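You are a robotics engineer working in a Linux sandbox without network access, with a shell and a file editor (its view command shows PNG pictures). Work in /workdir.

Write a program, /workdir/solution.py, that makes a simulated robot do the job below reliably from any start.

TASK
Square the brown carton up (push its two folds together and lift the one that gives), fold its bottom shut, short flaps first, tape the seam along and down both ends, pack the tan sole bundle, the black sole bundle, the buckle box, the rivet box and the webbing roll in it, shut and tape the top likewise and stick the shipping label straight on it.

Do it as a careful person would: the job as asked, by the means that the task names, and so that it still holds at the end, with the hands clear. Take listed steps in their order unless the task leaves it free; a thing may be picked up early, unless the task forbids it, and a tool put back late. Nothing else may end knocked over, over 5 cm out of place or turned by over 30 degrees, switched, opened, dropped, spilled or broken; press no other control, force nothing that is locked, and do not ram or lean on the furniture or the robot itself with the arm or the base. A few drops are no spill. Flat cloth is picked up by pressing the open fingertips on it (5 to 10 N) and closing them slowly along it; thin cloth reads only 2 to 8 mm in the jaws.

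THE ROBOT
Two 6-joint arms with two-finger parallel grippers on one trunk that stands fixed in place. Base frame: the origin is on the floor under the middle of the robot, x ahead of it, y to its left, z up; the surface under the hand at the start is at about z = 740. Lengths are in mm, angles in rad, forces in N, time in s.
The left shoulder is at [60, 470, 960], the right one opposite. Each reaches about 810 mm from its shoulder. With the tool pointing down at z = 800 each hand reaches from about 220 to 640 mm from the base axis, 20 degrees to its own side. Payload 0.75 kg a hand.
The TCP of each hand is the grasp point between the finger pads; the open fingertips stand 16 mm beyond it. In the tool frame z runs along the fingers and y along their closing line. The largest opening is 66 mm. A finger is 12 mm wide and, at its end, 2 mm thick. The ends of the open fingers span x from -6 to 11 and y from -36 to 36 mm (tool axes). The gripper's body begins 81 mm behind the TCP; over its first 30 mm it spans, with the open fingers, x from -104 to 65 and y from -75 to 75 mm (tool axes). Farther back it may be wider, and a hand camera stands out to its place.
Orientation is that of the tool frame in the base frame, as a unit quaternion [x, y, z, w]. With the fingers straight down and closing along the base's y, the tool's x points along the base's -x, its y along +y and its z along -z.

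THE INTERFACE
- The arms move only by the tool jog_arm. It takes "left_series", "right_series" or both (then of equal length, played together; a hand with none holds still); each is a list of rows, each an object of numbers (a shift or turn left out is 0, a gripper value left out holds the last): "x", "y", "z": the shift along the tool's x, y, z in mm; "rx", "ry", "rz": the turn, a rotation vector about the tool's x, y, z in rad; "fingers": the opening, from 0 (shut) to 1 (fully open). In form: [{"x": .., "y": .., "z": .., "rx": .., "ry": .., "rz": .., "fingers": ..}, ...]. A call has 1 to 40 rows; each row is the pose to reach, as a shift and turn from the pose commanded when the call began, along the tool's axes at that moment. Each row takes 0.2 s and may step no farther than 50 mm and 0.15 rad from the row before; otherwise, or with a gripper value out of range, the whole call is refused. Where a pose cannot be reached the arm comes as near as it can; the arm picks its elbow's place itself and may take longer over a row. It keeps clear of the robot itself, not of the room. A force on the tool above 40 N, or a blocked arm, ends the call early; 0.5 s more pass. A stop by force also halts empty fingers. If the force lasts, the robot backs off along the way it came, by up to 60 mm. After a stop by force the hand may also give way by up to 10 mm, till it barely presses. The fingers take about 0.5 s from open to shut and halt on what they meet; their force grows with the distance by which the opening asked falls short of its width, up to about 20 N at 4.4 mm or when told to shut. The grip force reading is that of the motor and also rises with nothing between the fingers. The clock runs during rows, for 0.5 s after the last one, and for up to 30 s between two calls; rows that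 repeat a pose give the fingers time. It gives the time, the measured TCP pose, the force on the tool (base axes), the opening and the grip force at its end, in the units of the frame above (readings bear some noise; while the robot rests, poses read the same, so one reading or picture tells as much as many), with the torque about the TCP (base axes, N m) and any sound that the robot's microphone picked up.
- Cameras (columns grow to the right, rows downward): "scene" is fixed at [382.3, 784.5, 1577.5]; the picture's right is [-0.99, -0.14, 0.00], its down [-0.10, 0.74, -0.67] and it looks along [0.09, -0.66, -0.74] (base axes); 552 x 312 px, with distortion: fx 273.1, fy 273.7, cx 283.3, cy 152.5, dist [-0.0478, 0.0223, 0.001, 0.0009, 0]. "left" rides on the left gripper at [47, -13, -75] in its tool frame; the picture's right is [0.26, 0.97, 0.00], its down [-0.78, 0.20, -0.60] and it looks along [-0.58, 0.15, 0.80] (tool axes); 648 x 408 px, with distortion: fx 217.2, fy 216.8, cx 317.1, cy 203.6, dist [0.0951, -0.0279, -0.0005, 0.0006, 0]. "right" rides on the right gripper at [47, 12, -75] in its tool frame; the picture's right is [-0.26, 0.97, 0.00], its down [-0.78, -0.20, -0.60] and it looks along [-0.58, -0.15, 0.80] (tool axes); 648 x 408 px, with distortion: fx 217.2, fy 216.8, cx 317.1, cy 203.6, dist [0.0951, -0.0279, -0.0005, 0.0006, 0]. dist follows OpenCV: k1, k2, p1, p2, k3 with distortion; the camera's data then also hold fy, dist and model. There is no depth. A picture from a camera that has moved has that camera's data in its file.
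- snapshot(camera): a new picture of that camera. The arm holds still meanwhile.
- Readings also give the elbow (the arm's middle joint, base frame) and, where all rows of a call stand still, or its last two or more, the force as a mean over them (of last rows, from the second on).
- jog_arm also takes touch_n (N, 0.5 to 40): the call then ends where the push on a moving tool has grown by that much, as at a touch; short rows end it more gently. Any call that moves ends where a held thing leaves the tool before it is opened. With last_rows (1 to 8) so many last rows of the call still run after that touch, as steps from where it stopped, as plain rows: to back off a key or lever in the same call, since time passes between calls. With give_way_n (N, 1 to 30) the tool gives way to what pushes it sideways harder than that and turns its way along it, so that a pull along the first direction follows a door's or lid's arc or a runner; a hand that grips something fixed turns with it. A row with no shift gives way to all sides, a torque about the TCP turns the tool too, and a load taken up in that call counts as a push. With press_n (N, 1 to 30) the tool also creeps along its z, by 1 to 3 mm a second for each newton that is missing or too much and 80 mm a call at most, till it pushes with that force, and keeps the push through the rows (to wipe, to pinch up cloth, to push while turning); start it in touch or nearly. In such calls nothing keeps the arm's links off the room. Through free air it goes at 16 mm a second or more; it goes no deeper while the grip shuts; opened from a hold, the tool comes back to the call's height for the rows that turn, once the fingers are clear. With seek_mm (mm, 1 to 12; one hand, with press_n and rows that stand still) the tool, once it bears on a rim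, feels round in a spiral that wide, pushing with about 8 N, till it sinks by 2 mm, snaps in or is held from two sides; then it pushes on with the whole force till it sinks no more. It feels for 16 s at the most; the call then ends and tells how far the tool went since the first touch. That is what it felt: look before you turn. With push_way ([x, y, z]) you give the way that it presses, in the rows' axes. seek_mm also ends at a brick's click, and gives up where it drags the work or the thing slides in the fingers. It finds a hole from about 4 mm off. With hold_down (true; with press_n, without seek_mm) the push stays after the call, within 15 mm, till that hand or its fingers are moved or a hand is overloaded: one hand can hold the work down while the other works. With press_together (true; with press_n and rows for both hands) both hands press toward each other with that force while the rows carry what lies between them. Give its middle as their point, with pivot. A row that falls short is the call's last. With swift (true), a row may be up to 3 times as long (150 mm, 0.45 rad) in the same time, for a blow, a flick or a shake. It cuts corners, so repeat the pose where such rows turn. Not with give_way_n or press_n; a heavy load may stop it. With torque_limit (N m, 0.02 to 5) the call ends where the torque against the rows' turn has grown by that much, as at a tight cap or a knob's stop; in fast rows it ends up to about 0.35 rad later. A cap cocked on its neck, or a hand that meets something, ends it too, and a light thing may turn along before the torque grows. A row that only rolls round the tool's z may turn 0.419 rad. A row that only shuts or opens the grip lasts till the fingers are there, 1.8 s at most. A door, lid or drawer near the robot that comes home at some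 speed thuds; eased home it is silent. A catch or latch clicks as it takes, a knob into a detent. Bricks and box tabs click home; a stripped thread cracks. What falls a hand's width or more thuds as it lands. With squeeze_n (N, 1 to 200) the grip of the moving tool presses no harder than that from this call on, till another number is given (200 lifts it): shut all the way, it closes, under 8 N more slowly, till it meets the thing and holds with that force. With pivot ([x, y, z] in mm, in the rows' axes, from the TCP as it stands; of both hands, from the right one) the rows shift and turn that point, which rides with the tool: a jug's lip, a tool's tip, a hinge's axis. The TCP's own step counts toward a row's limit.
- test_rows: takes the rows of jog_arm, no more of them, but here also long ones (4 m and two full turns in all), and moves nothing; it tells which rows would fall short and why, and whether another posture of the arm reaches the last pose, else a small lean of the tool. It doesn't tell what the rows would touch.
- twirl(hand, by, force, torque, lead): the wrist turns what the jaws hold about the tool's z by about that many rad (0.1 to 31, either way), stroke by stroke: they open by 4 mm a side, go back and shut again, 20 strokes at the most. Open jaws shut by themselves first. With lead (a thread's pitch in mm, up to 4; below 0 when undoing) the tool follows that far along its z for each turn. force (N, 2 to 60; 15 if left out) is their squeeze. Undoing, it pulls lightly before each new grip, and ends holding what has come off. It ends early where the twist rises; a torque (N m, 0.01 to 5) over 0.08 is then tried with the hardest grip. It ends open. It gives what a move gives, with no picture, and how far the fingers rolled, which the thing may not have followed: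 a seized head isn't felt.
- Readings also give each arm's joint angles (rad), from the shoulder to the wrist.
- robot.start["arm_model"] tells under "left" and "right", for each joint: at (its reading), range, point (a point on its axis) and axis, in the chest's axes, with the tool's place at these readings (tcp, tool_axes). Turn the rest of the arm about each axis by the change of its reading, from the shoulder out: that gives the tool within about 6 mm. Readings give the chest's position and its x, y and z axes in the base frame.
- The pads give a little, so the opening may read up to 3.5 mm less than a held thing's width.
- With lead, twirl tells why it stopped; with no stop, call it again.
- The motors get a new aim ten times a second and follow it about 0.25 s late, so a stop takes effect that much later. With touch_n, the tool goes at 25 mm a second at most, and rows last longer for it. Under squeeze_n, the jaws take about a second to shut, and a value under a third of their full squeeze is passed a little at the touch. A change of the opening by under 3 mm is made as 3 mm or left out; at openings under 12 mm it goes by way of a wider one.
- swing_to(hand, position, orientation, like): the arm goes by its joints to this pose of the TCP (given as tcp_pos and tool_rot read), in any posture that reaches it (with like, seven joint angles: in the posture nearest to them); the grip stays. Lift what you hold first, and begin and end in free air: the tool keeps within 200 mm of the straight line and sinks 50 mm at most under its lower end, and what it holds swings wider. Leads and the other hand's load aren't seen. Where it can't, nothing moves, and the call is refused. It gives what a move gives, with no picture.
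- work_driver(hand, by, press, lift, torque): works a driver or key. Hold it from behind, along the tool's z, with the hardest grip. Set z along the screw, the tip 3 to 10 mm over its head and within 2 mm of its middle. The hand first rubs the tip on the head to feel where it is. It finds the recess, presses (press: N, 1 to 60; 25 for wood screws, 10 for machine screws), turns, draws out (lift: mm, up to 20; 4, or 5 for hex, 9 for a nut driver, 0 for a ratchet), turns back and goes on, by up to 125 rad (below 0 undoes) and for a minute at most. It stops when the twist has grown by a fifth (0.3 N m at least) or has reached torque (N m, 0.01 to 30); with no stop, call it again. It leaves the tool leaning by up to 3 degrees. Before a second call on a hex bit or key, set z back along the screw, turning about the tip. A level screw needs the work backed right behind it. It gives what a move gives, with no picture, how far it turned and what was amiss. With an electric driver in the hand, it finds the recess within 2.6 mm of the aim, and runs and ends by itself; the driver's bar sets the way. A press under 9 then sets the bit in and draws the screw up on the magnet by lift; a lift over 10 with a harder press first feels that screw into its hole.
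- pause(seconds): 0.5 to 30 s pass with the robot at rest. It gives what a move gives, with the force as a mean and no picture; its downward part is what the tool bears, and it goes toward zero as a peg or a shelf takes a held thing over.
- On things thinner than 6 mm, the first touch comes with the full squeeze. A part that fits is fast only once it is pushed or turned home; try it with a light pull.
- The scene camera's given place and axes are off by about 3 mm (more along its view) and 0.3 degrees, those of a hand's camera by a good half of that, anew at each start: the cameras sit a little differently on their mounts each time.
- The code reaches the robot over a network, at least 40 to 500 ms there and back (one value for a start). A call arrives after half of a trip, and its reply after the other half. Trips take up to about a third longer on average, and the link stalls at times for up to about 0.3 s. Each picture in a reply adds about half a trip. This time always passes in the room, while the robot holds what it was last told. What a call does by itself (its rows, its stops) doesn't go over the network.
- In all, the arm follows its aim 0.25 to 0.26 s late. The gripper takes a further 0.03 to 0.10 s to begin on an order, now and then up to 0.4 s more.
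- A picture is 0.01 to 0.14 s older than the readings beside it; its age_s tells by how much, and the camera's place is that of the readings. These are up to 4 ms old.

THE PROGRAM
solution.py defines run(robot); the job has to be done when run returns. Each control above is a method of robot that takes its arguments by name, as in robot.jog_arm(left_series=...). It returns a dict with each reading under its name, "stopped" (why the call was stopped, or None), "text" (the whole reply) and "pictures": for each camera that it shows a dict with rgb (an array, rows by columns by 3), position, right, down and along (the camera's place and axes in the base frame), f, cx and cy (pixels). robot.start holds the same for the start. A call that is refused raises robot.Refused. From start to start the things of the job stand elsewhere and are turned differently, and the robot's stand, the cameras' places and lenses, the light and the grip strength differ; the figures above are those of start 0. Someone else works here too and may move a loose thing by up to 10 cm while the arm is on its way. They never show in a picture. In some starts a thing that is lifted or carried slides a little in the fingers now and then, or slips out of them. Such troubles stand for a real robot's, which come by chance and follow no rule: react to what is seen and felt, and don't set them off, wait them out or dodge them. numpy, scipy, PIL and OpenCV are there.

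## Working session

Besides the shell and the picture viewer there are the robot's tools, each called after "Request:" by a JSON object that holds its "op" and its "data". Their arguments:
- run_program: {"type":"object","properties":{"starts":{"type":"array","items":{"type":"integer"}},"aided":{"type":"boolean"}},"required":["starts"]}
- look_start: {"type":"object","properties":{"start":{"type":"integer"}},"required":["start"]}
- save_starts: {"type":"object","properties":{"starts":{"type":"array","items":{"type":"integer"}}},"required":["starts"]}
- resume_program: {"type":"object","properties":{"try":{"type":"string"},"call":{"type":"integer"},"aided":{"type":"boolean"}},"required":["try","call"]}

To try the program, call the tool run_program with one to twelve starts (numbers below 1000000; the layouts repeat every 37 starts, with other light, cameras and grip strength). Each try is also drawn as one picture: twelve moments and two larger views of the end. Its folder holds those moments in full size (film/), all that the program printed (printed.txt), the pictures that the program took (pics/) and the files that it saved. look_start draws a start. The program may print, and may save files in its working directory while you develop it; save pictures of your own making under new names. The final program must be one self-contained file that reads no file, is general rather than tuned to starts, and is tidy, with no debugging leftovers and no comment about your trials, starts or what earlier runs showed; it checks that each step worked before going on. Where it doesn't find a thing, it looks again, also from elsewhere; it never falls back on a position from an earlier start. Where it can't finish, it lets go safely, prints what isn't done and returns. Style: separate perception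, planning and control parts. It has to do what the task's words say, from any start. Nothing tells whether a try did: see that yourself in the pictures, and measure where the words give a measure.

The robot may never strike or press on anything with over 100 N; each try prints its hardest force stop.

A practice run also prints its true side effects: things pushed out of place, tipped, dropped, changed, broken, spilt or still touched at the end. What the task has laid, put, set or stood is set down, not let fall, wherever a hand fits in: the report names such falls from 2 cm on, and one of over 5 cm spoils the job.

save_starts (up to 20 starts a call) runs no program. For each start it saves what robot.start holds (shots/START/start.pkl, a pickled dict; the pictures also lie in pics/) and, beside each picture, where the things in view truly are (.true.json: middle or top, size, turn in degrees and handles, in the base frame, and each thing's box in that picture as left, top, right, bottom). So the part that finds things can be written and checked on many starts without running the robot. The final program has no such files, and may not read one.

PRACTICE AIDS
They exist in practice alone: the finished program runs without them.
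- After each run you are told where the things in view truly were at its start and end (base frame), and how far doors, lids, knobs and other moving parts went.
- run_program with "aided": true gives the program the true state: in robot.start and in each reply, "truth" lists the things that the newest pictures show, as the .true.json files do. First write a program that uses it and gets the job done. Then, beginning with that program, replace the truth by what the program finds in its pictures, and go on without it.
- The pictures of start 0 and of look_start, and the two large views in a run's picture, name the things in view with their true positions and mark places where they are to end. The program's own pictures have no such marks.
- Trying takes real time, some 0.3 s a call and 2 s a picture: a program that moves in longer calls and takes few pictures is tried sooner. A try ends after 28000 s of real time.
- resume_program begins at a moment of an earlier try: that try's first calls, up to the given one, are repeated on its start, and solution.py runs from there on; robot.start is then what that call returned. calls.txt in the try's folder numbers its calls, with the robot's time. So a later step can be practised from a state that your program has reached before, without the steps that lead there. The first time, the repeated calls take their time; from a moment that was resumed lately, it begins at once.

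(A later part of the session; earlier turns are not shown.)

```bash
cd /workdir && cat src/job.py | head -520
```

```text
# ======================================================================
# Looking
# ======================================================================

SURVEY = [(380, 400, 1060, 0, 0, 0), (400, 110, 950, 20, -90, -30), (500, 110, 890, 20, -30, -30), (400, 110, 890, 0, -120, 90),
          (350, 230, 890, 40, 0, 0), (500, 350, 950, 40, -30, 120), (350, 350, 890, 40, -150, 30)]
FROM_ABOVE = [(330, 80, 180), (260, 70, 90), (330, 72, 0), (400, 75, 270)]
FROM_THE_SIDES = [{'left': (380, 35, 85), 'right': (380, 30, 110)}, dict.fromkeys(SIDE, (450, 60, 130))]


def look_from(rig, side, target, distance, elevation, azimuth):
    arm = rig.arms[side]
    obstacles = rig.bench.obstacles() + rig.arms[OTHER[side]].boxes()
    rig.travel(side, lookout(side, target, distance, elevation, azimuth, obstacles, arm.load), None if arm.holds else 66)


def survey(rig, again):
    """Calibrate the arms and cameras on what lies on the table, and note where it lies."""
    views = []
    for left, right in zip(range(7), (0, 4, 5, 6, 1, 2, 3)):
        rig.move(leaning('left', *SURVEY[left]), leaning('right', *SURVEY[right]), free=True, fingers=66)
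        views += [rig.look(camera) for camera in ('left', 'right', 'scene')[:2 if left % 3 else 3]]
    rig.eyes.find_rolls(views)
    found = rig.calibrate(views, search_table(views), (24, 18, 12, 8, 5, 3))
    rig.bench = Bench(found)
    for side, board in rig.bench.boards.items():
        steep = []
        for way in FROM_ABOVE[:2]:
            look_from(rig, side, place(board, (0, 0, 50)), *way)
            steep.append(rig.look(side))
        found.update(search_things(steep, BELONGS[side], rig.bench, board[:3, 3]))
        views += steep
    found['flat'] = right_way_round(views, found['flat'])
    rig.bench = Bench(rig.calibrate(views, found, (8, 5, 3, 3)))
    for name in BELONGS['left'] + BELONGS['right']:
        if name not in rig.bench.places:
            look_for(rig, name)


def look_for(rig, name):
    """Search for a thing from above its board, and then from above the table between the boards."""
    bench = rig.bench
    side = 'left' if name in BELONGS['left'] else 'right'
    board, between_boards = bench.boards[side][:3, 3], vec(bench.carton.x, bench.carton.y + 170 * SIDE[side], TABLE_Z)
    for middle, way in [(middle, way) for way in FROM_ABOVE for middle in (board, between_boards)]:
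        with suppress(Trouble):
            look_from(rig, side, middle + vec(0, 0, 50), *way)
            found = search_things([rig.look(side)], [name], bench, middle)
            if found:
                return bench.places.update(found)
    raise Trouble(f'the {name} is not to be seen')


def home_in(rig, side, name, choose_grip, opening):
    """Bring a hand down to just above a thing, watching that thing on the way; returns the chosen cant and grip."""
    bench = rig.bench
    for _ in range(4):
        if name not in bench.places:
            look_for(rig, name)
        aimed, taking = bench.places[name], choose_grip()
        expect(taking is not None, f'the hand has no room to take the {name}')
        grip = taking[0] @ taking[1]
        rig.travel(side, shift(z=105) @ aimed @ grip, opening)
        for height in (105, 45):
            rig.go(side, shift(z=height) @ bench.places[name] @ grip, speed=100, free=True)
            seen = refine([rig.look(side)], name, bench.places.pop(name))
            if seen is None:
                break
            bench.places[name] = seen
            if np.linalg.norm((seen - aimed)[:3, 3]) > 15:
                break
        else:
            return taking
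    raise Trouble(f'the {name} does not stay where it was seen')


def carton_views(rig, *sides):
    """Pictures from some hands and the fixed camera, with all that could be mistaken for the carton blanked."""
    views = [rig.look(camera) for camera in (*sides, 'scene')]
    for view in views:
        view.hide(rig.bench.things(*rig.bench.packed) + [place(arm.pose, box) for arm in rig.arms.values() for box in arm.load])
    return views


def inspect(rig):
    """Look at the carton from three sides, unless that was the last thing done; notes and returns how it stands."""
    bench = rig.bench
    if bench.seen_at == rig.reply['t']:
        return bench.carton
    for ways in FROM_THE_SIDES:
        for side, way in ways.items():
            look_from(rig, side, bench.carton.middle, *way)
        views = carton_views(rig, *SIDE)
        for expected in dict.fromkeys((bench.carton, bench.last_seen)):
            carton, agreement = find_carton(views, expected)
            if agreement > 0.55:
                bench.carton = bench.last_seen = carton
                bench.views, bench.seen_at = views, rig.reply['t']
                return carton
    raise Trouble('the carton is not to be made out')


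def confirm(rig, *sides):
    """Make sure from close by that the carton is still where it was seen."""
    for view in carton_views(rig, *sides):
        view.hide(rig.bench.things())
        expect(card_share(view, rig.bench.carton) > 0.6, 'the carton has moved')


# ======================================================================
# Handling
# ======================================================================

LONG, SHORT = ('front', 'back'), ('right', 'left')
LONG_FLAP = {'left': 'back', 'right': 'front'}
NO_PUSH = dict.fromkeys(SIDE, (0, 0, 0))


def make_way(rig, side, T):
    """Take a hand away if it is near where the other one is to go."""
    if gap(np.concatenate([hand_points(T, 66), hand_points(T @ shift(z=-55), 66)]), rig.arms[side].boxes()) < 30:
        rig.travel(side, home(side))


def approach(rig, poses, width):
    """Bring both hands, one after the other, to poses in free air beside the carton."""
    make_way(rig, 'right', poses['left'])
    for side in SIDE:
        rig.travel(side, poses[side], width)
    rig.settle(*SIDE)
    confirm(rig, *SIDE)


def pinch(rig, side, T, opening=30.0):
    """Go to a flap and shut the fingers on it."""
    rig.travel(side, T @ shift(z=-52), opening)
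    rig.settle(side)
    confirm(rig, side)
    rig.go(side, T, speed=80, free=True)
    rig.grip(**{side: 0})
    expect(1.2 < rig.arms[side].width < 6, f'the {side} hand has missed the flap')


def release(rig, *sides, opening=18.0):
    """Open the fingers and draw them back."""
    rig.set_down = {}
    rig.grip(**dict.fromkeys(sides, opening))
    rig.move(**{side: rig.arms[side].goal @ shift(z=-50) for side in sides}, speed=100, push=NO_PUSH)


def shift_flat(rig, goal, force=6.0):
    """Take the flat carton between the hands by two opposite edges and slide it to another place."""
    bench = rig.bench
    way = sliding_way(bench.carton, goal)
    boards = [board_solid(side, T) for side, T in bench.boards.items()]
    lift = 16 * any(gap(np.concatenate(stage.solids()), boards) < 1 for stage in way[1:])
    shares = [{side: [(side, turn, along, lean) for lean in (0, 20, -20, 35, -35)] for side in SIDE}
              for turn in (0, -90, 90, 180) for along in ((0,) if lift else (0, -35, 35, -75, -110))]
    hands = choose_both(shares, lambda option: [edge_hook(option[0], stage, *option[1:]) for stage in way],
                        [bench.obstacles('carton')] * len(way), dict.fromkeys(SIDE, 66), 10, 'shift the carton')

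    def both(stages, off=0.0, up=0.0):
        return {side: [shift(z=up) @ edge_hook(side, stage, *hands[side][1:], off) for stage in stages] for side in SIDE}

    def pushes(stage):
        return {side: place(rz(stage.yaw + hands[side][1]), (0, -SIDE[side] * force, 0)) for side in SIDE}

    def at(stage, off, up):
        return {side: poses[0] for side, poses in both([stage], off, up).items()}

    approach(rig, at(way[0], 10, 40), 66)
    rig.move(**at(way[0], 10, 16), speed=80, free=True)
    rig.rehearse(at(way[0], 12, 3), at(way[0], 5, 0))
    rig.move(**at(way[0], -1, 0), speed=15)
    rig.move(**at(way[0], -1, 0), push=pushes(way[0]))
    for stage in way:
        rig.move(**at(stage, -1, lift), speed=60, push=pushes(stage))
    bench.carton = goal
    rig.move(**at(goal, -1, 0), speed=30)
    rig.move(**at(goal, 7, 0), speed=40, push=NO_PUSH)
    rig.move(**at(goal, 8, 40))


def open_tube(rig):
    """Push the two folds together, lift the right one, and bend the tube far past square so that it stays open."""
    tube, left, right = rig.bench.carton, rig.arms['left'], rig.arms['right']
    slide, shear = np.clip((tube.y + 30) / 138, 0, 1), max(tube.shear, 2)
    C = tube.frame @ shift(y=slide * WIDTH * (1 - cos(shear)))

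    def hooks(back_off, up=0.0):
        return {side: shift(z=up) @ T for side, T in zip(SIDE, opening_stage(C, shear, heights, slide, back_off))}

    def span():
        return np.linalg.norm(place(left.pose, (0, 33, TIP)) - place(right.pose, (0, -33, TIP)))

    def follow(angles, forces, speed, rows=2):
        for angle, force in zip(angles, forces):
            if angle >= shear:
                L, R, way = opening_stage(C, angle, heights, slide)
                rig.move(L, R, speed=speed, rows=rows, push={'left': -force * way * (1, 1, 0), 'right': force * way})

    for heights in ((2, 8.5), (1.5, 10), (1, 7), (3, 8.5)):
        approach(rig, hooks(13, 40), 66)
        rig.move(**hooks(13, 16), speed=80, free=True)
        rig.rehearse(hooks(13, 3), hooks(5))
        rig.move(**hooks(-1.5), speed=12)
        follow((shear,), (8,), 10, rows=5)
        before = span()
        if abs(before - np.hypot(LENGTH + WIDTH * cos(shear), WIDTH * sin(shear))) < 8:
            follow((4, 6, 10, 13, 16, 23, 30), (12, 16, 18, 18, 17, 16, 15), 40)
            if shear > 15 or before - 25 < span() < before - 3:
                break
            follow((16, 10, shear), (12, 10, 4), 40)
        rig.move(**{side: [hooks(5)[side], hooks(13, 40)[side]] for side in SIDE}, speed=40, push=NO_PUSH)
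    else:
        raise Trouble('neither fold gives')
    follow((45, 60, 72, 82), (15, 14, 12, 10), 60)
    C, parted = C @ shift(y=9 - slide * WIDTH * (1 - cos(82))), left.goal
    farthest = max([96] + [angle for angle in range(96, 135, 2) if inverse('right', shift(12, 12) @ notch(C, angle))])
    rig.bench.carton = Tube(*C[:2, 3], tube.yaw, 56)

    def lean_on(angle, down, across, away=None):
        pushes = {'right': place(rz(tube.yaw), (0, across, -down)), **({'left': (0, 0, 0)} if away else {})}
        rig.move(away and shift(*place(rz(tube.yaw), (0, *away))) @ parted, notch(C, min(angle, farthest)), speed=50, rows=3, push=pushes)

    for stage in ((88, 20, 7), (96, 20, 6, (30, 5)), (106, 16, 4, (80, 30)), (118, 12, 3, (130, 90)), (134, 11, 2)):
        lean_on(*stage)
    rig.wait(5)
    for stage in ((115, 8, 1), (95, 6, 1), (75, 4, 1), (60, 2, 0), (48, 0, 0)):
        lean_on(*stage)
    rig.go('right', [shift(y=-10, z=up) @ right.goal for up in (15, 90)], free=True)


def stand_carton(rig, spot):
    """Take the empty carton by a long flap and stand it where another one stands; a lying tube opens further as it hangs."""
    bench, carton = rig.bench, rig.bench.carton
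    lying = isinstance(carton, Tube)
    hanging = carton.changed(shear=max(carton.shear, 80)) if lying else carton
    goal = spot.changed(carton.flaps, shear=hanging.shear)

    def way(option):
        name, grip, swerve = option
        about = shift(*place(inv(hanging.crease(name)), hanging.middle))
        start, end = (stage.crease(name) @ about for stage in (carton, goal))
        high = shift(z=930 - start[2, 3] if lying else 15) @ start, shift(z=45 if lying else 15) @ end
        stages = [turned(between(*high, share, 0), swerve * sin(180 * share)) for share in np.linspace(0, 1, 16 if lying else 4)]
        return [on_flap(carton, name, ry(-9 * lying) @ grip)] + [T @ inv(about) @ ry(carton.flaps[name]) @ grip
                                                                 for T in stages + [shift(z=8) @ end, shift(z=-2) @ end]]

    def checked(option):
        poses = way(option)
        return [poses[0] @ shift(z=-52), *poses, poses[-1] @ shift(z=-50)]

    def grips(side):
        return [(name, grip, SIDE[side] * (tilt - 15) * lying) for tilt in (25, 35, 45, 15, 55) for name in (('back',) if lying else LONG)
                for along in ((45, 20) if lying else (0,)) for grip in flap_grips(carton, name, side, along * SIDE[side], 44, (tilt,))]

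    obstacles = [bench.obstacles(*LONG)] * 2 + [bench.obstacles('carton')] * 19
    side, option = choose_hand({side: grips(side) for side in ('right', 'left')}, checked, obstacles, 40, 'take the carton')
    poses = way(option)
    rig.travel(OTHER[side], home(OTHER[side]))
    pinch(rig, side, poses[0], 40)
    rig.set_down = {side: poses[1::-1]}
    rig.go(side, poses[1:-2], speed=120, free=True)
    rig.set_down, bench.carton = {side: poses[-2:]}, goal
    expect(rig.arms[side].width > 1.2, 'the carton has slipped from the fingers')
    rig.go(side, poses[-2], speed=50)
    rig.go(side, poses[-1], speed=25)
    release(rig, side, opening=30)


def bend(rig, angles, rest, force, alongs=(0,), width=0.0):
    """Push the long flaps, one with each hand, to some angles in turn; they are expected to come to rest at `rest`."""
    carton = rig.bench.carton
    strokes = list(zip([carton.flaps] + [dict.fromkeys(LONG, angle) for angle in angles], angles))

    def stroke(start, end, shares):
        way = np.sign(end - start['front'])
        return [(carton.changed({name: start[name] + k * (end - start[name]) for name in LONG}), way) for k in shares]

    def pose(stage, option, off=0.0):
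        (bent, way), (name, along, pointing) = stage, option
        return pressing(bent, name, bent.flaps[name], pointing, way, along, off=off, width=width)

    def both(stages, off=0.0):
        return {side: [pose(stage, hands[side], off)[0] for stage in stages] for side in SIDE}

    checked = [stage for start, end in strokes for stage in stroke(start, end, (0, 0.5, 1))]
    shares = [{side: [(name, along, T) for T in (astride() if width else pointings((15, 30, 45)))] for side, name in zip(SIDE, order)}
              for along in alongs for order in (LONG, LONG[::-1])]
    hands = choose_both(shares, lambda option: [pose(stage, option, 14)[0] for stage in checked],
                        [rig.bench.obstacles('carton') + bent.solids() for bent, _ in checked],
                        dict.fromkeys(SIDE, width), what='bend the flaps')
    approach(rig, {side: pose(checked[0], hands[side], 14)[0] for side in SIDE}, width)
    for start, end in strokes:
        stages = stroke(start, end, np.linspace(0, 1, 5))
        rig.move(**both(stages[:1]), speed=40, push=NO_PUSH)
        rig.move(**both(stages[1:]), speed=60, push={side: force * pose(stages[-1], hands[side])[1] for side in SIDE})
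        rig.wait(2.5)
    rig.bench.carton = carton.changed(dict.fromkeys(LONG, rest))
    back = [(bent, stages[0][1]) for bent, _ in stroke(dict.fromkeys(LONG, end), rest, (0.5, 1))]
    rig.move(**both(back, 10), speed=90, push=NO_PUSH)


def fold_short_flap(rig, name):
    """Bend a short flap well in while the other hand steadies the carton by its front flap."""
    bench, carton, holder = rig.bench, rig.bench.carton, OTHER[name]
    grip = choose(holder, [on_flap(carton, 'front', G) for G in flap_grips(carton, 'front', holder, 60, 50, (35, 50))],
                  lambda T: [T @ shift(z=-55), T], bench.obstacles('front'), 30, what='hold the front flap')
    near = towards_end(carton, name, 'front')
    arc = [(carton.flaps[name], 55)] + [(angle, np.interp(angle, (25, 90), (55, 32)))
                                        for angle in (15, 30, 50, 70, 90, 110, 128) if angle > min(carton.flaps[name], 80)]

    def pose(option, angle, along, off=0.0):
        tilt, roll = option
        pointing = rx(roll) @ ry(SIDE[name] * tilt) @ tool((0, 0, 0), (0, 0, -1), (0, -1, 0))
        return pressing(carton, name, angle, pointing, 1, near * along, 52, off)

    pointing = choose(name, [(tilt, roll) for tilt in (15, 30, 45) for roll in (18, 12)],
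                      lambda option: [pose(option, *stage)[0] for stage in arc],
                      bench.obstacles(name) + hand_boxes(grip, 0), 0, what='fold its short flap')
    make_way(rig, name, grip)
    pinch(rig, holder, grip)
    rig.travel(name, pose(pointing, *arc[0], 20)[0], 0)
    rig.settle(name)
    rig.go(name, [pose(pointing, *stage)[0] for stage in arc[:-3]], speed=60)
    rig.go(name, [pose(pointing, *stage)[0] for stage in arc[-3:]], speed=60, push={name: 10 * pose(pointing, *arc[-1])[1]})
    rig.wait(2.5)
    rig.go(name, [pose(pointing, *stage)[0] for stage in ((105, 32), (80, 32), (50, 32))], speed=90, push=NO_PUSH)
    release(rig, holder)
    bench.carton = carton.changed({name: 73.0}, shear=88.0)


def fold_long_flaps(rig, goal):
    """Hold the short flaps down, fold the long ones over them, and take the carton by them to another place."""
    bench, carton = rig.bench, rig.bench.carton
    way = [carried(carton, goal, share) for share in (1 / 3, 2 / 3, 1)]

    def held(side, grip):
        name = LONG_FLAP[side]
        return ([on_flap(carton, name, grip) @ shift(z=-55)] + [on_flap(carton, name, grip, angle) for angle in (None, 35, 70)]
                + [on_flap(stage, name, grip, 62) for stage in way] + [on_flap(goal, name, grip, 45) @ shift(z=-50)])

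    grips = {side: choose(side, flap_grips(carton, name, side, 76, 46, (55, 45, 65)), lambda grip: held(side, grip),
                          bench.obstacles('carton'), 30, what='fold its long flap') for side, name in LONG_FLAP.items()}
    angles = {side: carton.flaps[name] for side, name in LONG_FLAP.items()}

    def rolled(side, angle=None, stage=carton, lift=0.0):
        return shift(z=lift) @ on_flap(stage, LONG_FLAP[side], grips[side], angle)

    def roll(side, low, high):
        rig.go(side, [rolled(side, angle) for angle in (15, 30, 45, 57, 70) if min(low, high - 1) < angle <= high], speed=60)

    locked = max(angles.values()) > 25
    helper = max(angles, key=angles.get) if locked else 'right' if carton.y > 0 else 'left'
    holder = OTHER[helper]
    if not locked:
        boxes = (bench.obstacles(*SHORT) + carton.changed({LONG_FLAP[helper]: 45}).solids(SHORT) + hand_boxes(rolled(helper, 45), 0))
        option = choose(holder, [(SIDE[helper] * across, tilt, camera) for tilt in (0, 7, 14, 21)
                                 for across in (12, 0, 24, -12, -24) for camera in (1, -1)],
                        lambda option: [wedge(carton, *option, height) for height in (-12, 40, 70)], boxes, 56,
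                        what='hold the short flaps down')
    make_way(rig, holder, rolled(helper))
    pinch(rig, helper, rolled(helper))
    if not locked:
        rig.travel(holder, wedge(carton, *option, 60), 56)
        rig.go(holder, wedge(carton, *option, 32), free=True)
        rig.settle(holder)
        rig.go(holder, wedge(carton, *option, -18), speed=40)
        roll(helper, angles[helper], 45)
        rig.go(holder, wedge(carton, *option, 70), speed=100, fingers=40)
    roll(helper, 45, 70)
    bench.carton = carton.changed({LONG_FLAP[helper]: 70, 'left': 88, 'right': 88})
    pinch(rig, holder, rolled(holder))
    roll(holder, angles[holder], 70)
    rig.wait(2)
    rig.set_down = {side: rolled(side, 62) for side in SIDE}
    rig.move(**{side: [rolled(side, 62), rolled(side, 62, lift=10)] for side in SIDE}, speed=40,
             push=dict.fromkeys(SIDE, (0, 0, 0.5 if carton.legs else 3.0)))
    rig.move(**{side: [rolled(side, 62, stage, 10) for stage in way] for side in SIDE}, speed=100)
    rig.set_down, bench.carton = {}, goal.changed({'front': 39, 'back': 39, 'left': 85, 'right': 85})
    rig.move(**{side: [rolled(side, angle, goal) for angle in (62, 48)] for side in SIDE}, speed=40, push=NO_PUSH)
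    release(rig, *SIDE)


def flip(rig, goals, force=8.0):
    """Take the carton between the hands by two opposite corners, roll it half a turn and stand it on its taped bottom."""
    bench, carton = rig.bench, rig.bench.carton
    plans = []
    for goal in goals:
        plans.append((goal, *plan_flip(bench, carton, goal)))
        if plans[-1][-1] > 0.35:
            break
    goal, stages, hands, comfort = max(plans, key=lambda plan: plan[-1])
    expect(comfort > 0, 'the hands have no room to turn the carton over')
    start, end = stages[0][0], stages[-1][0]

    def both(stages, off=0.0):
        return {side: [flipping(carton, stage, hands[side], off) for stage in stages] for side in SIDE}

    def pushes(stage):
        return {side: -SIDE[side] * force * stage[0][:3, 0] + vec(0, 0, 0.6) for side in SIDE}

    approach(rig, {side: poses[0] for side, poses in both(stages[:1], 30).items()}, 66)
    rig.move(**both(stages[:1]), speed=40)
    rig.move(**both(stages[:1]), push=pushes(stages[0]))
    expect(abs((rig.arms['left'].lag - rig.arms['right'].lag) @ start[:3, 0]) < 18, 'the hands have missed the corners')
    for k in (2, 4, 6, 8):
        rig.set_down = both(stages[k - 1::-1] if k < 6 else stages[k - 1:])
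        bench.carton = carton if k < 6 else goal
        rig.move(**both(stages[k - 1:k + 1]), speed=100, push=pushes(stages[k]))
    rig.set_down = both(stages[-1:])
    rig.move(**both([(shift(z=12) @ end, 180)]), speed=80)
    rig.set_down = {}
    rig.move(**both([(shift(z=-2) @ end, 180)]), speed=25)
    rig.move(**both(stages[-1:], 30), speed=60, push=NO_PUSH)


GRIP_WIDTHS = {'tan sole bundle': 38, 'black sole bundle': 34, 'buckle box': 47, 'rivet box': 41, 'webbing roll': 53, 'gun': 22}


def pick_up(rig, side, name, choose_grip, opening, squeeze):
    bench, arm = rig.bench, rig.arms[side]
    cant, grip = home_in(rig, side, name, choose_grip, opening)
    T = bench.places[name] @ cant @ grip
    rig.go(side, shift(z=30) @ T, speed=60, free=True)
    rig.settle(side)
    rig.go(side, T, speed=60, free=True)
    expect(np.linalg.norm(arm.lag) < 9, f'the fingers have landed on the {name}')
    rig.grip(squeeze, **{side: 0})
    expect(abs(arm.width - GRIP_WIDTHS[name]) < 7, f'the fingers have missed the {name}')
    arm.carry(name, inv(grip))
    del bench.places[name]
    rig.go(side, shift(z=48) @ T, speed=60)


def put_back(rig, side):
    """Lay the gun, or one of the goods, down where it was taken from."""
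    arm = rig.arms[side]
    T = arm.taken_at
    rig.travel(side, shift(z=45) @ T)
    rig.settle(side)
    rig.go(side, shift(z=8) @ T, speed=50, free=True)
    rig.go(side, shift(z=-3) @ T, speed=20)
    rig.bench.places[arm.holds] = T @ arm.held
    arm.carry()
    rig.go(side, T, rows=2)
    rig.grip(**{side: min(66, arm.width + 24)})
    rig.go(side, shift(z=50) @ T, speed=80)


def put_in(rig):
    """Set what the right hand holds down in the carton."""
    bench, arm, name = rig.bench, rig.arms['right'], rig.arms['right'].holds
    way = packing_way(bench, name, inv(arm.held))
    rig.travel('right', way[0])
    rig.settle('right')
    confirm(rig, 'right')
    rig.go('right', way[1:3], speed=100, free=True)
    rig.go('right', way[3], speed=30)
    expect(arm.width > 15, f'the {name} has slipped from the fingers')
    arm.carry()
    rig.grip(right=min(66, arm.width + 14))
    bench.packed[name] = inv(bench.carton.rim) @ slot(bench.carton, name)
    rig.go('right', [way[3] @ shift(z=-25), way[0]], free=True)


class Taping:
    """Runs the gun up the right end, along the seam and down the left end while the right hand holds the carton."""

    WALL, TOP, WEIGHT = LENGTH / 2 + CARD + ROLLER, ROLLER + 2.5, 16.0

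    def __init__(self, rig):
        self.rig, self.bench, self.rim = rig, rig.bench, rig.bench.carton.rim

    def at(self, along, height, lean):
        return self.rim @ gun_at(along, height, lean) @ inv(self.rig.arms['left'].held)

    def moved(self, T, *way):
        return shift(*self.rim[:3, :3] @ way) @ T

    def roll(self, stations, speed, forward=0.0, up=0.0):
        """Take the roller through (along, height, lean) with a push; returns what was heard."""
        self.rig.go('left', [self.at(*station) for station in stations], speed=speed,
                    push={'left': self.rim[:3, :3] @ (forward, 0, up)})
        return self.rig.reply['text']

    def hold(self, T):
        self.rig.go('right', self.moved(T, 0, 0, 12), speed=40)
        self.rig.go('right', T, speed=30)
        self.rig.go('right', T, push={'right': (0, 0, -self.WEIGHT)})

    def lift(self, *way):
        T = self.rig.arms['right'].goal
        self.rig.go('right', self.moved(T, 0, 0, 8), speed=40, push=NO_PUSH)
        self.rig.go('right', self.moved(T, *way))

    def shut_flaps(self):
        ahead = choose('right', [self.rim @ shift(along, 0, 5) @ rz(42) @ tool((0, 0, 0), (sin(tilt), 0, -cos(tilt)), (1, 0, 0))
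                                 for tilt in (42, 52) for along in (70, 50)],
                       lambda T: [self.moved(T, 0, 0, 70), T], self.bench.obstacles('carton'), 66, what='hold the flaps down')
        self.rig.travel('right', self.moved(ahead, 0, 0, 70), 66)
        self.rig.settle('right')
        confirm(self.rig, 'right')
        self.hold(ahead)
        self.bench.carton = self.bench.carton.changed(dict.fromkeys(WALLS, 90.0))

    def up(self):
        self.rig.travel('left', self.at(-150, -42, 0))
        self.rig.go('left', self.at(-138, -42, 0), speed=40, free=True)
        self.rig.settle('left')
        self.roll([(-self.WALL, -42, 0)], 20)
        self.roll([(-self.WALL, -42, 0)], 20, 9)
        self.roll([(-self.WALL, -20, 0)], 30, 9, 2)
        self.roll([(-self.WALL, 2, 0)], 30, 6, 2)
        self.roll([(-121, 12, 2), (-112, 17, 4)], 25, 2)
        self.roll([(-104, 15, 5)], 25, 0, -9)
        self.roll([(-70, self.TOP, 5)], 30, 0, -10)
```

```bash
cd /workdir && sed -n 520,761p src/job.py
```

```text
        self.roll([(-70, self.TOP, 5)], 30, 0, -10)

    def along(self):
        beside = self.rim @ tool((-20, -62, 3), (sin(25), sin(35), -cos(42)), (1, 0, 0))
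        passing = [box for along in (-75, -20, 40) for box in boxes_of('gun', self.rim @ gun_at(along, 14, 8))]
        beside = choose('right', [beside @ rz(turn) for turn in (0, 180, 90, -90)], lambda T: [T],
                        self.bench.obstacles() + passing, 0, 20, 'hold the carton')
        self.lift(10, -120, 25)
        self.rig.travel('right', self.moved(beside, 0, -30, 50), 0)
        self.hold(beside)
        self.roll([(0, self.TOP, 10), (90, self.TOP, 35)], 50, 0, -9)
        self.roll([(108, self.TOP, 60)], 30, 0, -8)

    def down(self):
        self.roll([(120, 11, 74)], 25, 0, -5)
        self.roll([(131, 6, 77), (131, -12, 77)], 30)
        self.roll([(self.WALL, -12, 77)], 20)
        self.roll([(self.WALL, -12, 77)], 20, -10, -2)
        self.roll([(self.WALL, -41, 77)], 15, -10, -2)

    def cut(self):
        self.roll([(self.WALL, -40, 50)], 40, -3)
        for lean in (42, 36, 30, 24):
            if 'snap' in self.roll([(self.WALL + 0.4 * (44 - lean), -40, lean)], 25, -3):
                break
        self.rig.go('left', self.moved(self.rig.arms['left'].goal, 25, 0, 0), speed=40, push=NO_PUSH)
        self.lift(0, -30, 50)

    def run(self):
        for stage in (self.shut_flaps, self.up, self.along, self.down, self.cut):
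            stage()


def peel_label(rig):
    """Pinch the label's loose end and draw it off its feeder."""
    bench, arm = rig.bench, rig.arms['left']
    seen = None
    if 'label' in bench.places:
        look_from(rig, 'left', bench.places['label'][:3, 3], 190, 70, 180)
        seen = refine([rig.look('left')], 'label', bench.places.pop('label'))
    if seen is None:
        look_for(rig, 'label')
    bench.feeder = E = bench.places.setdefault('label', seen)
    rig.travel('left', E @ LABEL_GRIP @ shift(z=-45), 24)
    rig.settle('left')
    rig.go('left', E @ LABEL_GRIP, speed=40, free=True)
    rig.settle('left')
    rig.grip(left=0)
    arm.carry('label', inv(LABEL_GRIP) @ shift(-44) @ ry(24) @ shift(44))
    del bench.places['label']
    rig.go('left', [E @ shift(back, 0, up) @ LABEL_GRIP for back, up in ((-15, 4), (-35, 12), (-55, 30), (-70, 55), (-70, 100))],
           speed=30)


def lay_label(rig):
    """Set the hanging label's free end on the carton's top, lay the rest down after it and slip the fingers out."""
    carton, arm = rig.bench.carton, rig.arms['left']
    rig.travel('left', label_at(carton, -25, 115, 20))
    rig.go('left', label_at(carton, -25, 100, 20), free=True)
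    rig.settle('left')
    confirm(rig, 'right')
    rig.go('left', [label_at(carton, *station) for station in ((-25, 78, 20), (-37, 60, 20), (-48, 38, 20), (-54, 22, 22), (-56, 12, 24))],
           speed=30)
    arm.carry()
    rig.go('left', label_at(carton, -56, 17, 24), fingers=14, rows=4)
    rig.go('left', label_at(carton, -76, 17, 24), speed=20)
    rig.go('left', label_at(carton, -100, 30, 24), speed=30)


def wipe_label(rig, label, force=6.0):
    """Stroke the label down with the shut fingertips, from its middle towards its ends."""
    lanes = [[(0, across), (way * 52, across)] for across in (0, 15, -15, 30, -30) for way in (1, -1)]

    def pose(pointing, spot, off=0.0):
        return touching(pointing, place(label, (*spot, 0)), vec(0, 0, -1), off)

    side, pointing = choose_hand(dict.fromkeys(SIDE, pointings((0, 15, 30))),
                                 lambda pointing: [pose(pointing, lane[1], 12) for lane in lanes[-4:]],
                                 rig.bench.obstacles(), 0, 'wipe the label')
    make_way(rig, OTHER[side], pose(pointing, (0, 0)))
    rig.travel(side, pose(pointing, (0, 0), 25), 0)
    rig.go(side, pose(pointing, (0, 0)), speed=30)
    rig.go(side, pose(pointing, (0, 0)), push={side: (0, 0, -force)})
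    rig.go(side, [pose(pointing, spot) for lane in lanes for spot in (*lane, lane[0])], speed=70)
    rig.go(side, pose(pointing, lanes[-1][0], 30), speed=60, push=NO_PUSH)


# ======================================================================
# The job.  Each step begins with a look, so that it can be taken up again after trouble.
# ======================================================================

def square_up(rig, again):
    bench = rig.bench
    tube = inspect(rig) if again else bench.carton
    if isinstance(tube, Tube) and tube.shear < 40:
        for _ in range(4):
            goal = opening_place(bench, tube)
            if tube.shear > 8 or tube.near(goal, 18, 8) and hook_room(bench, tube) > min(5, hook_room(bench, goal) - 4):
                break
            shift_flat(rig, goal)
            tube = inspect(rig)
        open_tube(rig)
        expect(inspect(rig).shear > 35, 'the tube has fallen flat again')
    if isinstance(bench.carton, Tube):
        stand_carton(rig, folding_place(bench, Carton(0, 0, 0, 80)))
        expect(not isinstance(inspect(rig), Tube), 'the carton has not been stood up')


def put_in_place(rig, spot):
    """See to it that the empty carton stands at a place."""
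    for _ in range(2):
        if not inspect(rig).near(spot, 12, 6):
            stand_carton(rig, spot)


def fold_shut(rig, again):
    bench = rig.bench
    if max(inspect(rig).flaps[name] for name in LONG) < 25 and not bench.packed:
        put_in_place(rig, folding_place(bench, bench.carton))
    for name in SHORT:
        flaps = inspect(rig).flaps
        if flaps[name] < 50:
            if again or not all(-14 < flaps[long] < 3 for long in LONG):
                bend(rig, (20, -15), -4, 4, width=54)
                inspect(rig)
            again = False
            fold_short_flap(rig, name)
            expect(inspect(rig).flaps[name] > 50, f'the {name} short flap has sprung back')
    carton = inspect(rig)
    goal = taping_place(bench, carton)
    if min(carton.flaps[name] for name in LONG) < 25 or not carton.near(goal, 30, 8):
        fold_long_flaps(rig, goal)
        expect(min(inspect(rig).flaps[name] for name in LONG) > 25, 'a long flap has sprung back')


def is_taped(rig):
    carton = inspect(rig)
    return min(carton.flaps[name] for name in LONG) > 75


def tape_seam(rig, again):
    if not is_taped(rig):
        if min(rig.bench.carton.flaps[name] for name in LONG) < 70:
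            bend(rig, (92,), 51, 7, (35, -35))
            inspect(rig)
        if not rig.arms['left'].holds:
            pick_up(rig, 'left', 'gun', lambda: (np.eye(4), GUN_GRIP), 46, 200)
        Taping(rig).run()
        put_back(rig, 'left')
        expect(is_taped(rig), 'the tape does not hold the seam')


def turn_over(rig, again):
    carton = inspect(rig)
    if carton.legs:
        spot = packing_place(rig.bench)
        flip(rig, [spot] + [free_place(rig.bench, spot, (x, -45, yaw)) for yaw in (90, 102, 114) for x in (380, 420)])
        expect(not inspect(rig).legs, 'the carton has not been turned over')


def open_wide(rig, again):
    put_in_place(rig, packing_place(rig.bench))
    if max(inspect(rig).flaps[name] for name in LONG) > -32:
        bend(rig, (-80,), -41, 6, width=36)
        expect(max(inspect(rig).flaps[name] for name in LONG) < -28, 'the long flaps have sprung back')


def pack(rig, again):
    bench = rig.bench
    if again:
        inspect(rig)
    rig.travel('left', home('left'))
    for name in GOODS:
        if name not in bench.packed:
            if not rig.arms['right'].holds:
                pick_up(rig, 'right', name, lambda: packing_grip(bench, name, bench.carton)[0], 66, 12)
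            put_in(rig)


def label_on_top(rig):
    """The label's pose on the carton's top, or None."""
    carton = inspect(rig)
    return refine(rig.bench.views, 'label', carton.rim @ shift(-5, LABEL_ACROSS - 2, CARD / 2), (16, 10, 6, 3))


def stick_label(rig, again):
    label = label_on_top(rig)
    if label is None:
        if not rig.arms['left'].holds:
            peel_label(rig)
        lay_label(rig)
        label = label_on_top(rig)
    expect(label is not None, 'the label is not on the carton')
    wipe_label(rig, label)


def clear_hands(rig, again):
    for side in SIDE:
        rig.travel(side, home(side))


def recover(rig):
    """After trouble: set down what the hands hold, but for the label, and draw them back."""
    if rig.set_down:
        with suppress(Trouble):
            rig.move(**rig.set_down, speed=60)
        rig.set_down = {}
    for side, arm in reversed(rig.arms.items()):
        if arm.holds in GRIP_WIDTHS and arm.width < 12:
            arm.carry()
        with suppress(Trouble):
            if arm.holds in GRIP_WIDTHS:
                put_back(rig, side)
            elif not arm.holds:
                release(rig, side, opening=min(66, arm.width + 16))


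STEPS = [('finding the things', survey), ('squaring the carton up', square_up), ('folding the bottom shut', fold_shut),
         ('taping the bottom', tape_seam), ('turning the carton over', turn_over), ('opening the top wide', open_wide),
         ('packing the goods', pack), ('shutting the top', fold_shut), ('taping the top', tape_seam),
         ('sticking the label on', stick_label)]


def carry_out(rig, step, tries=4):
    for attempt in range(tries):
        try:
            step(rig, attempt > 0)
            return True
        except Trouble as trouble:
            print(f'Trouble: {trouble}')
            recover(rig)
    return False


def run(robot):
    rig = Rig(robot)
    for done, (_, step) in enumerate(STEPS):
        if not carry_out(rig, step):
            print('Not done:', ', '.join(what for what, _ in STEPS[done:]))
            break
    if rig.bench:
        carry_out(rig, clear_hands)
```

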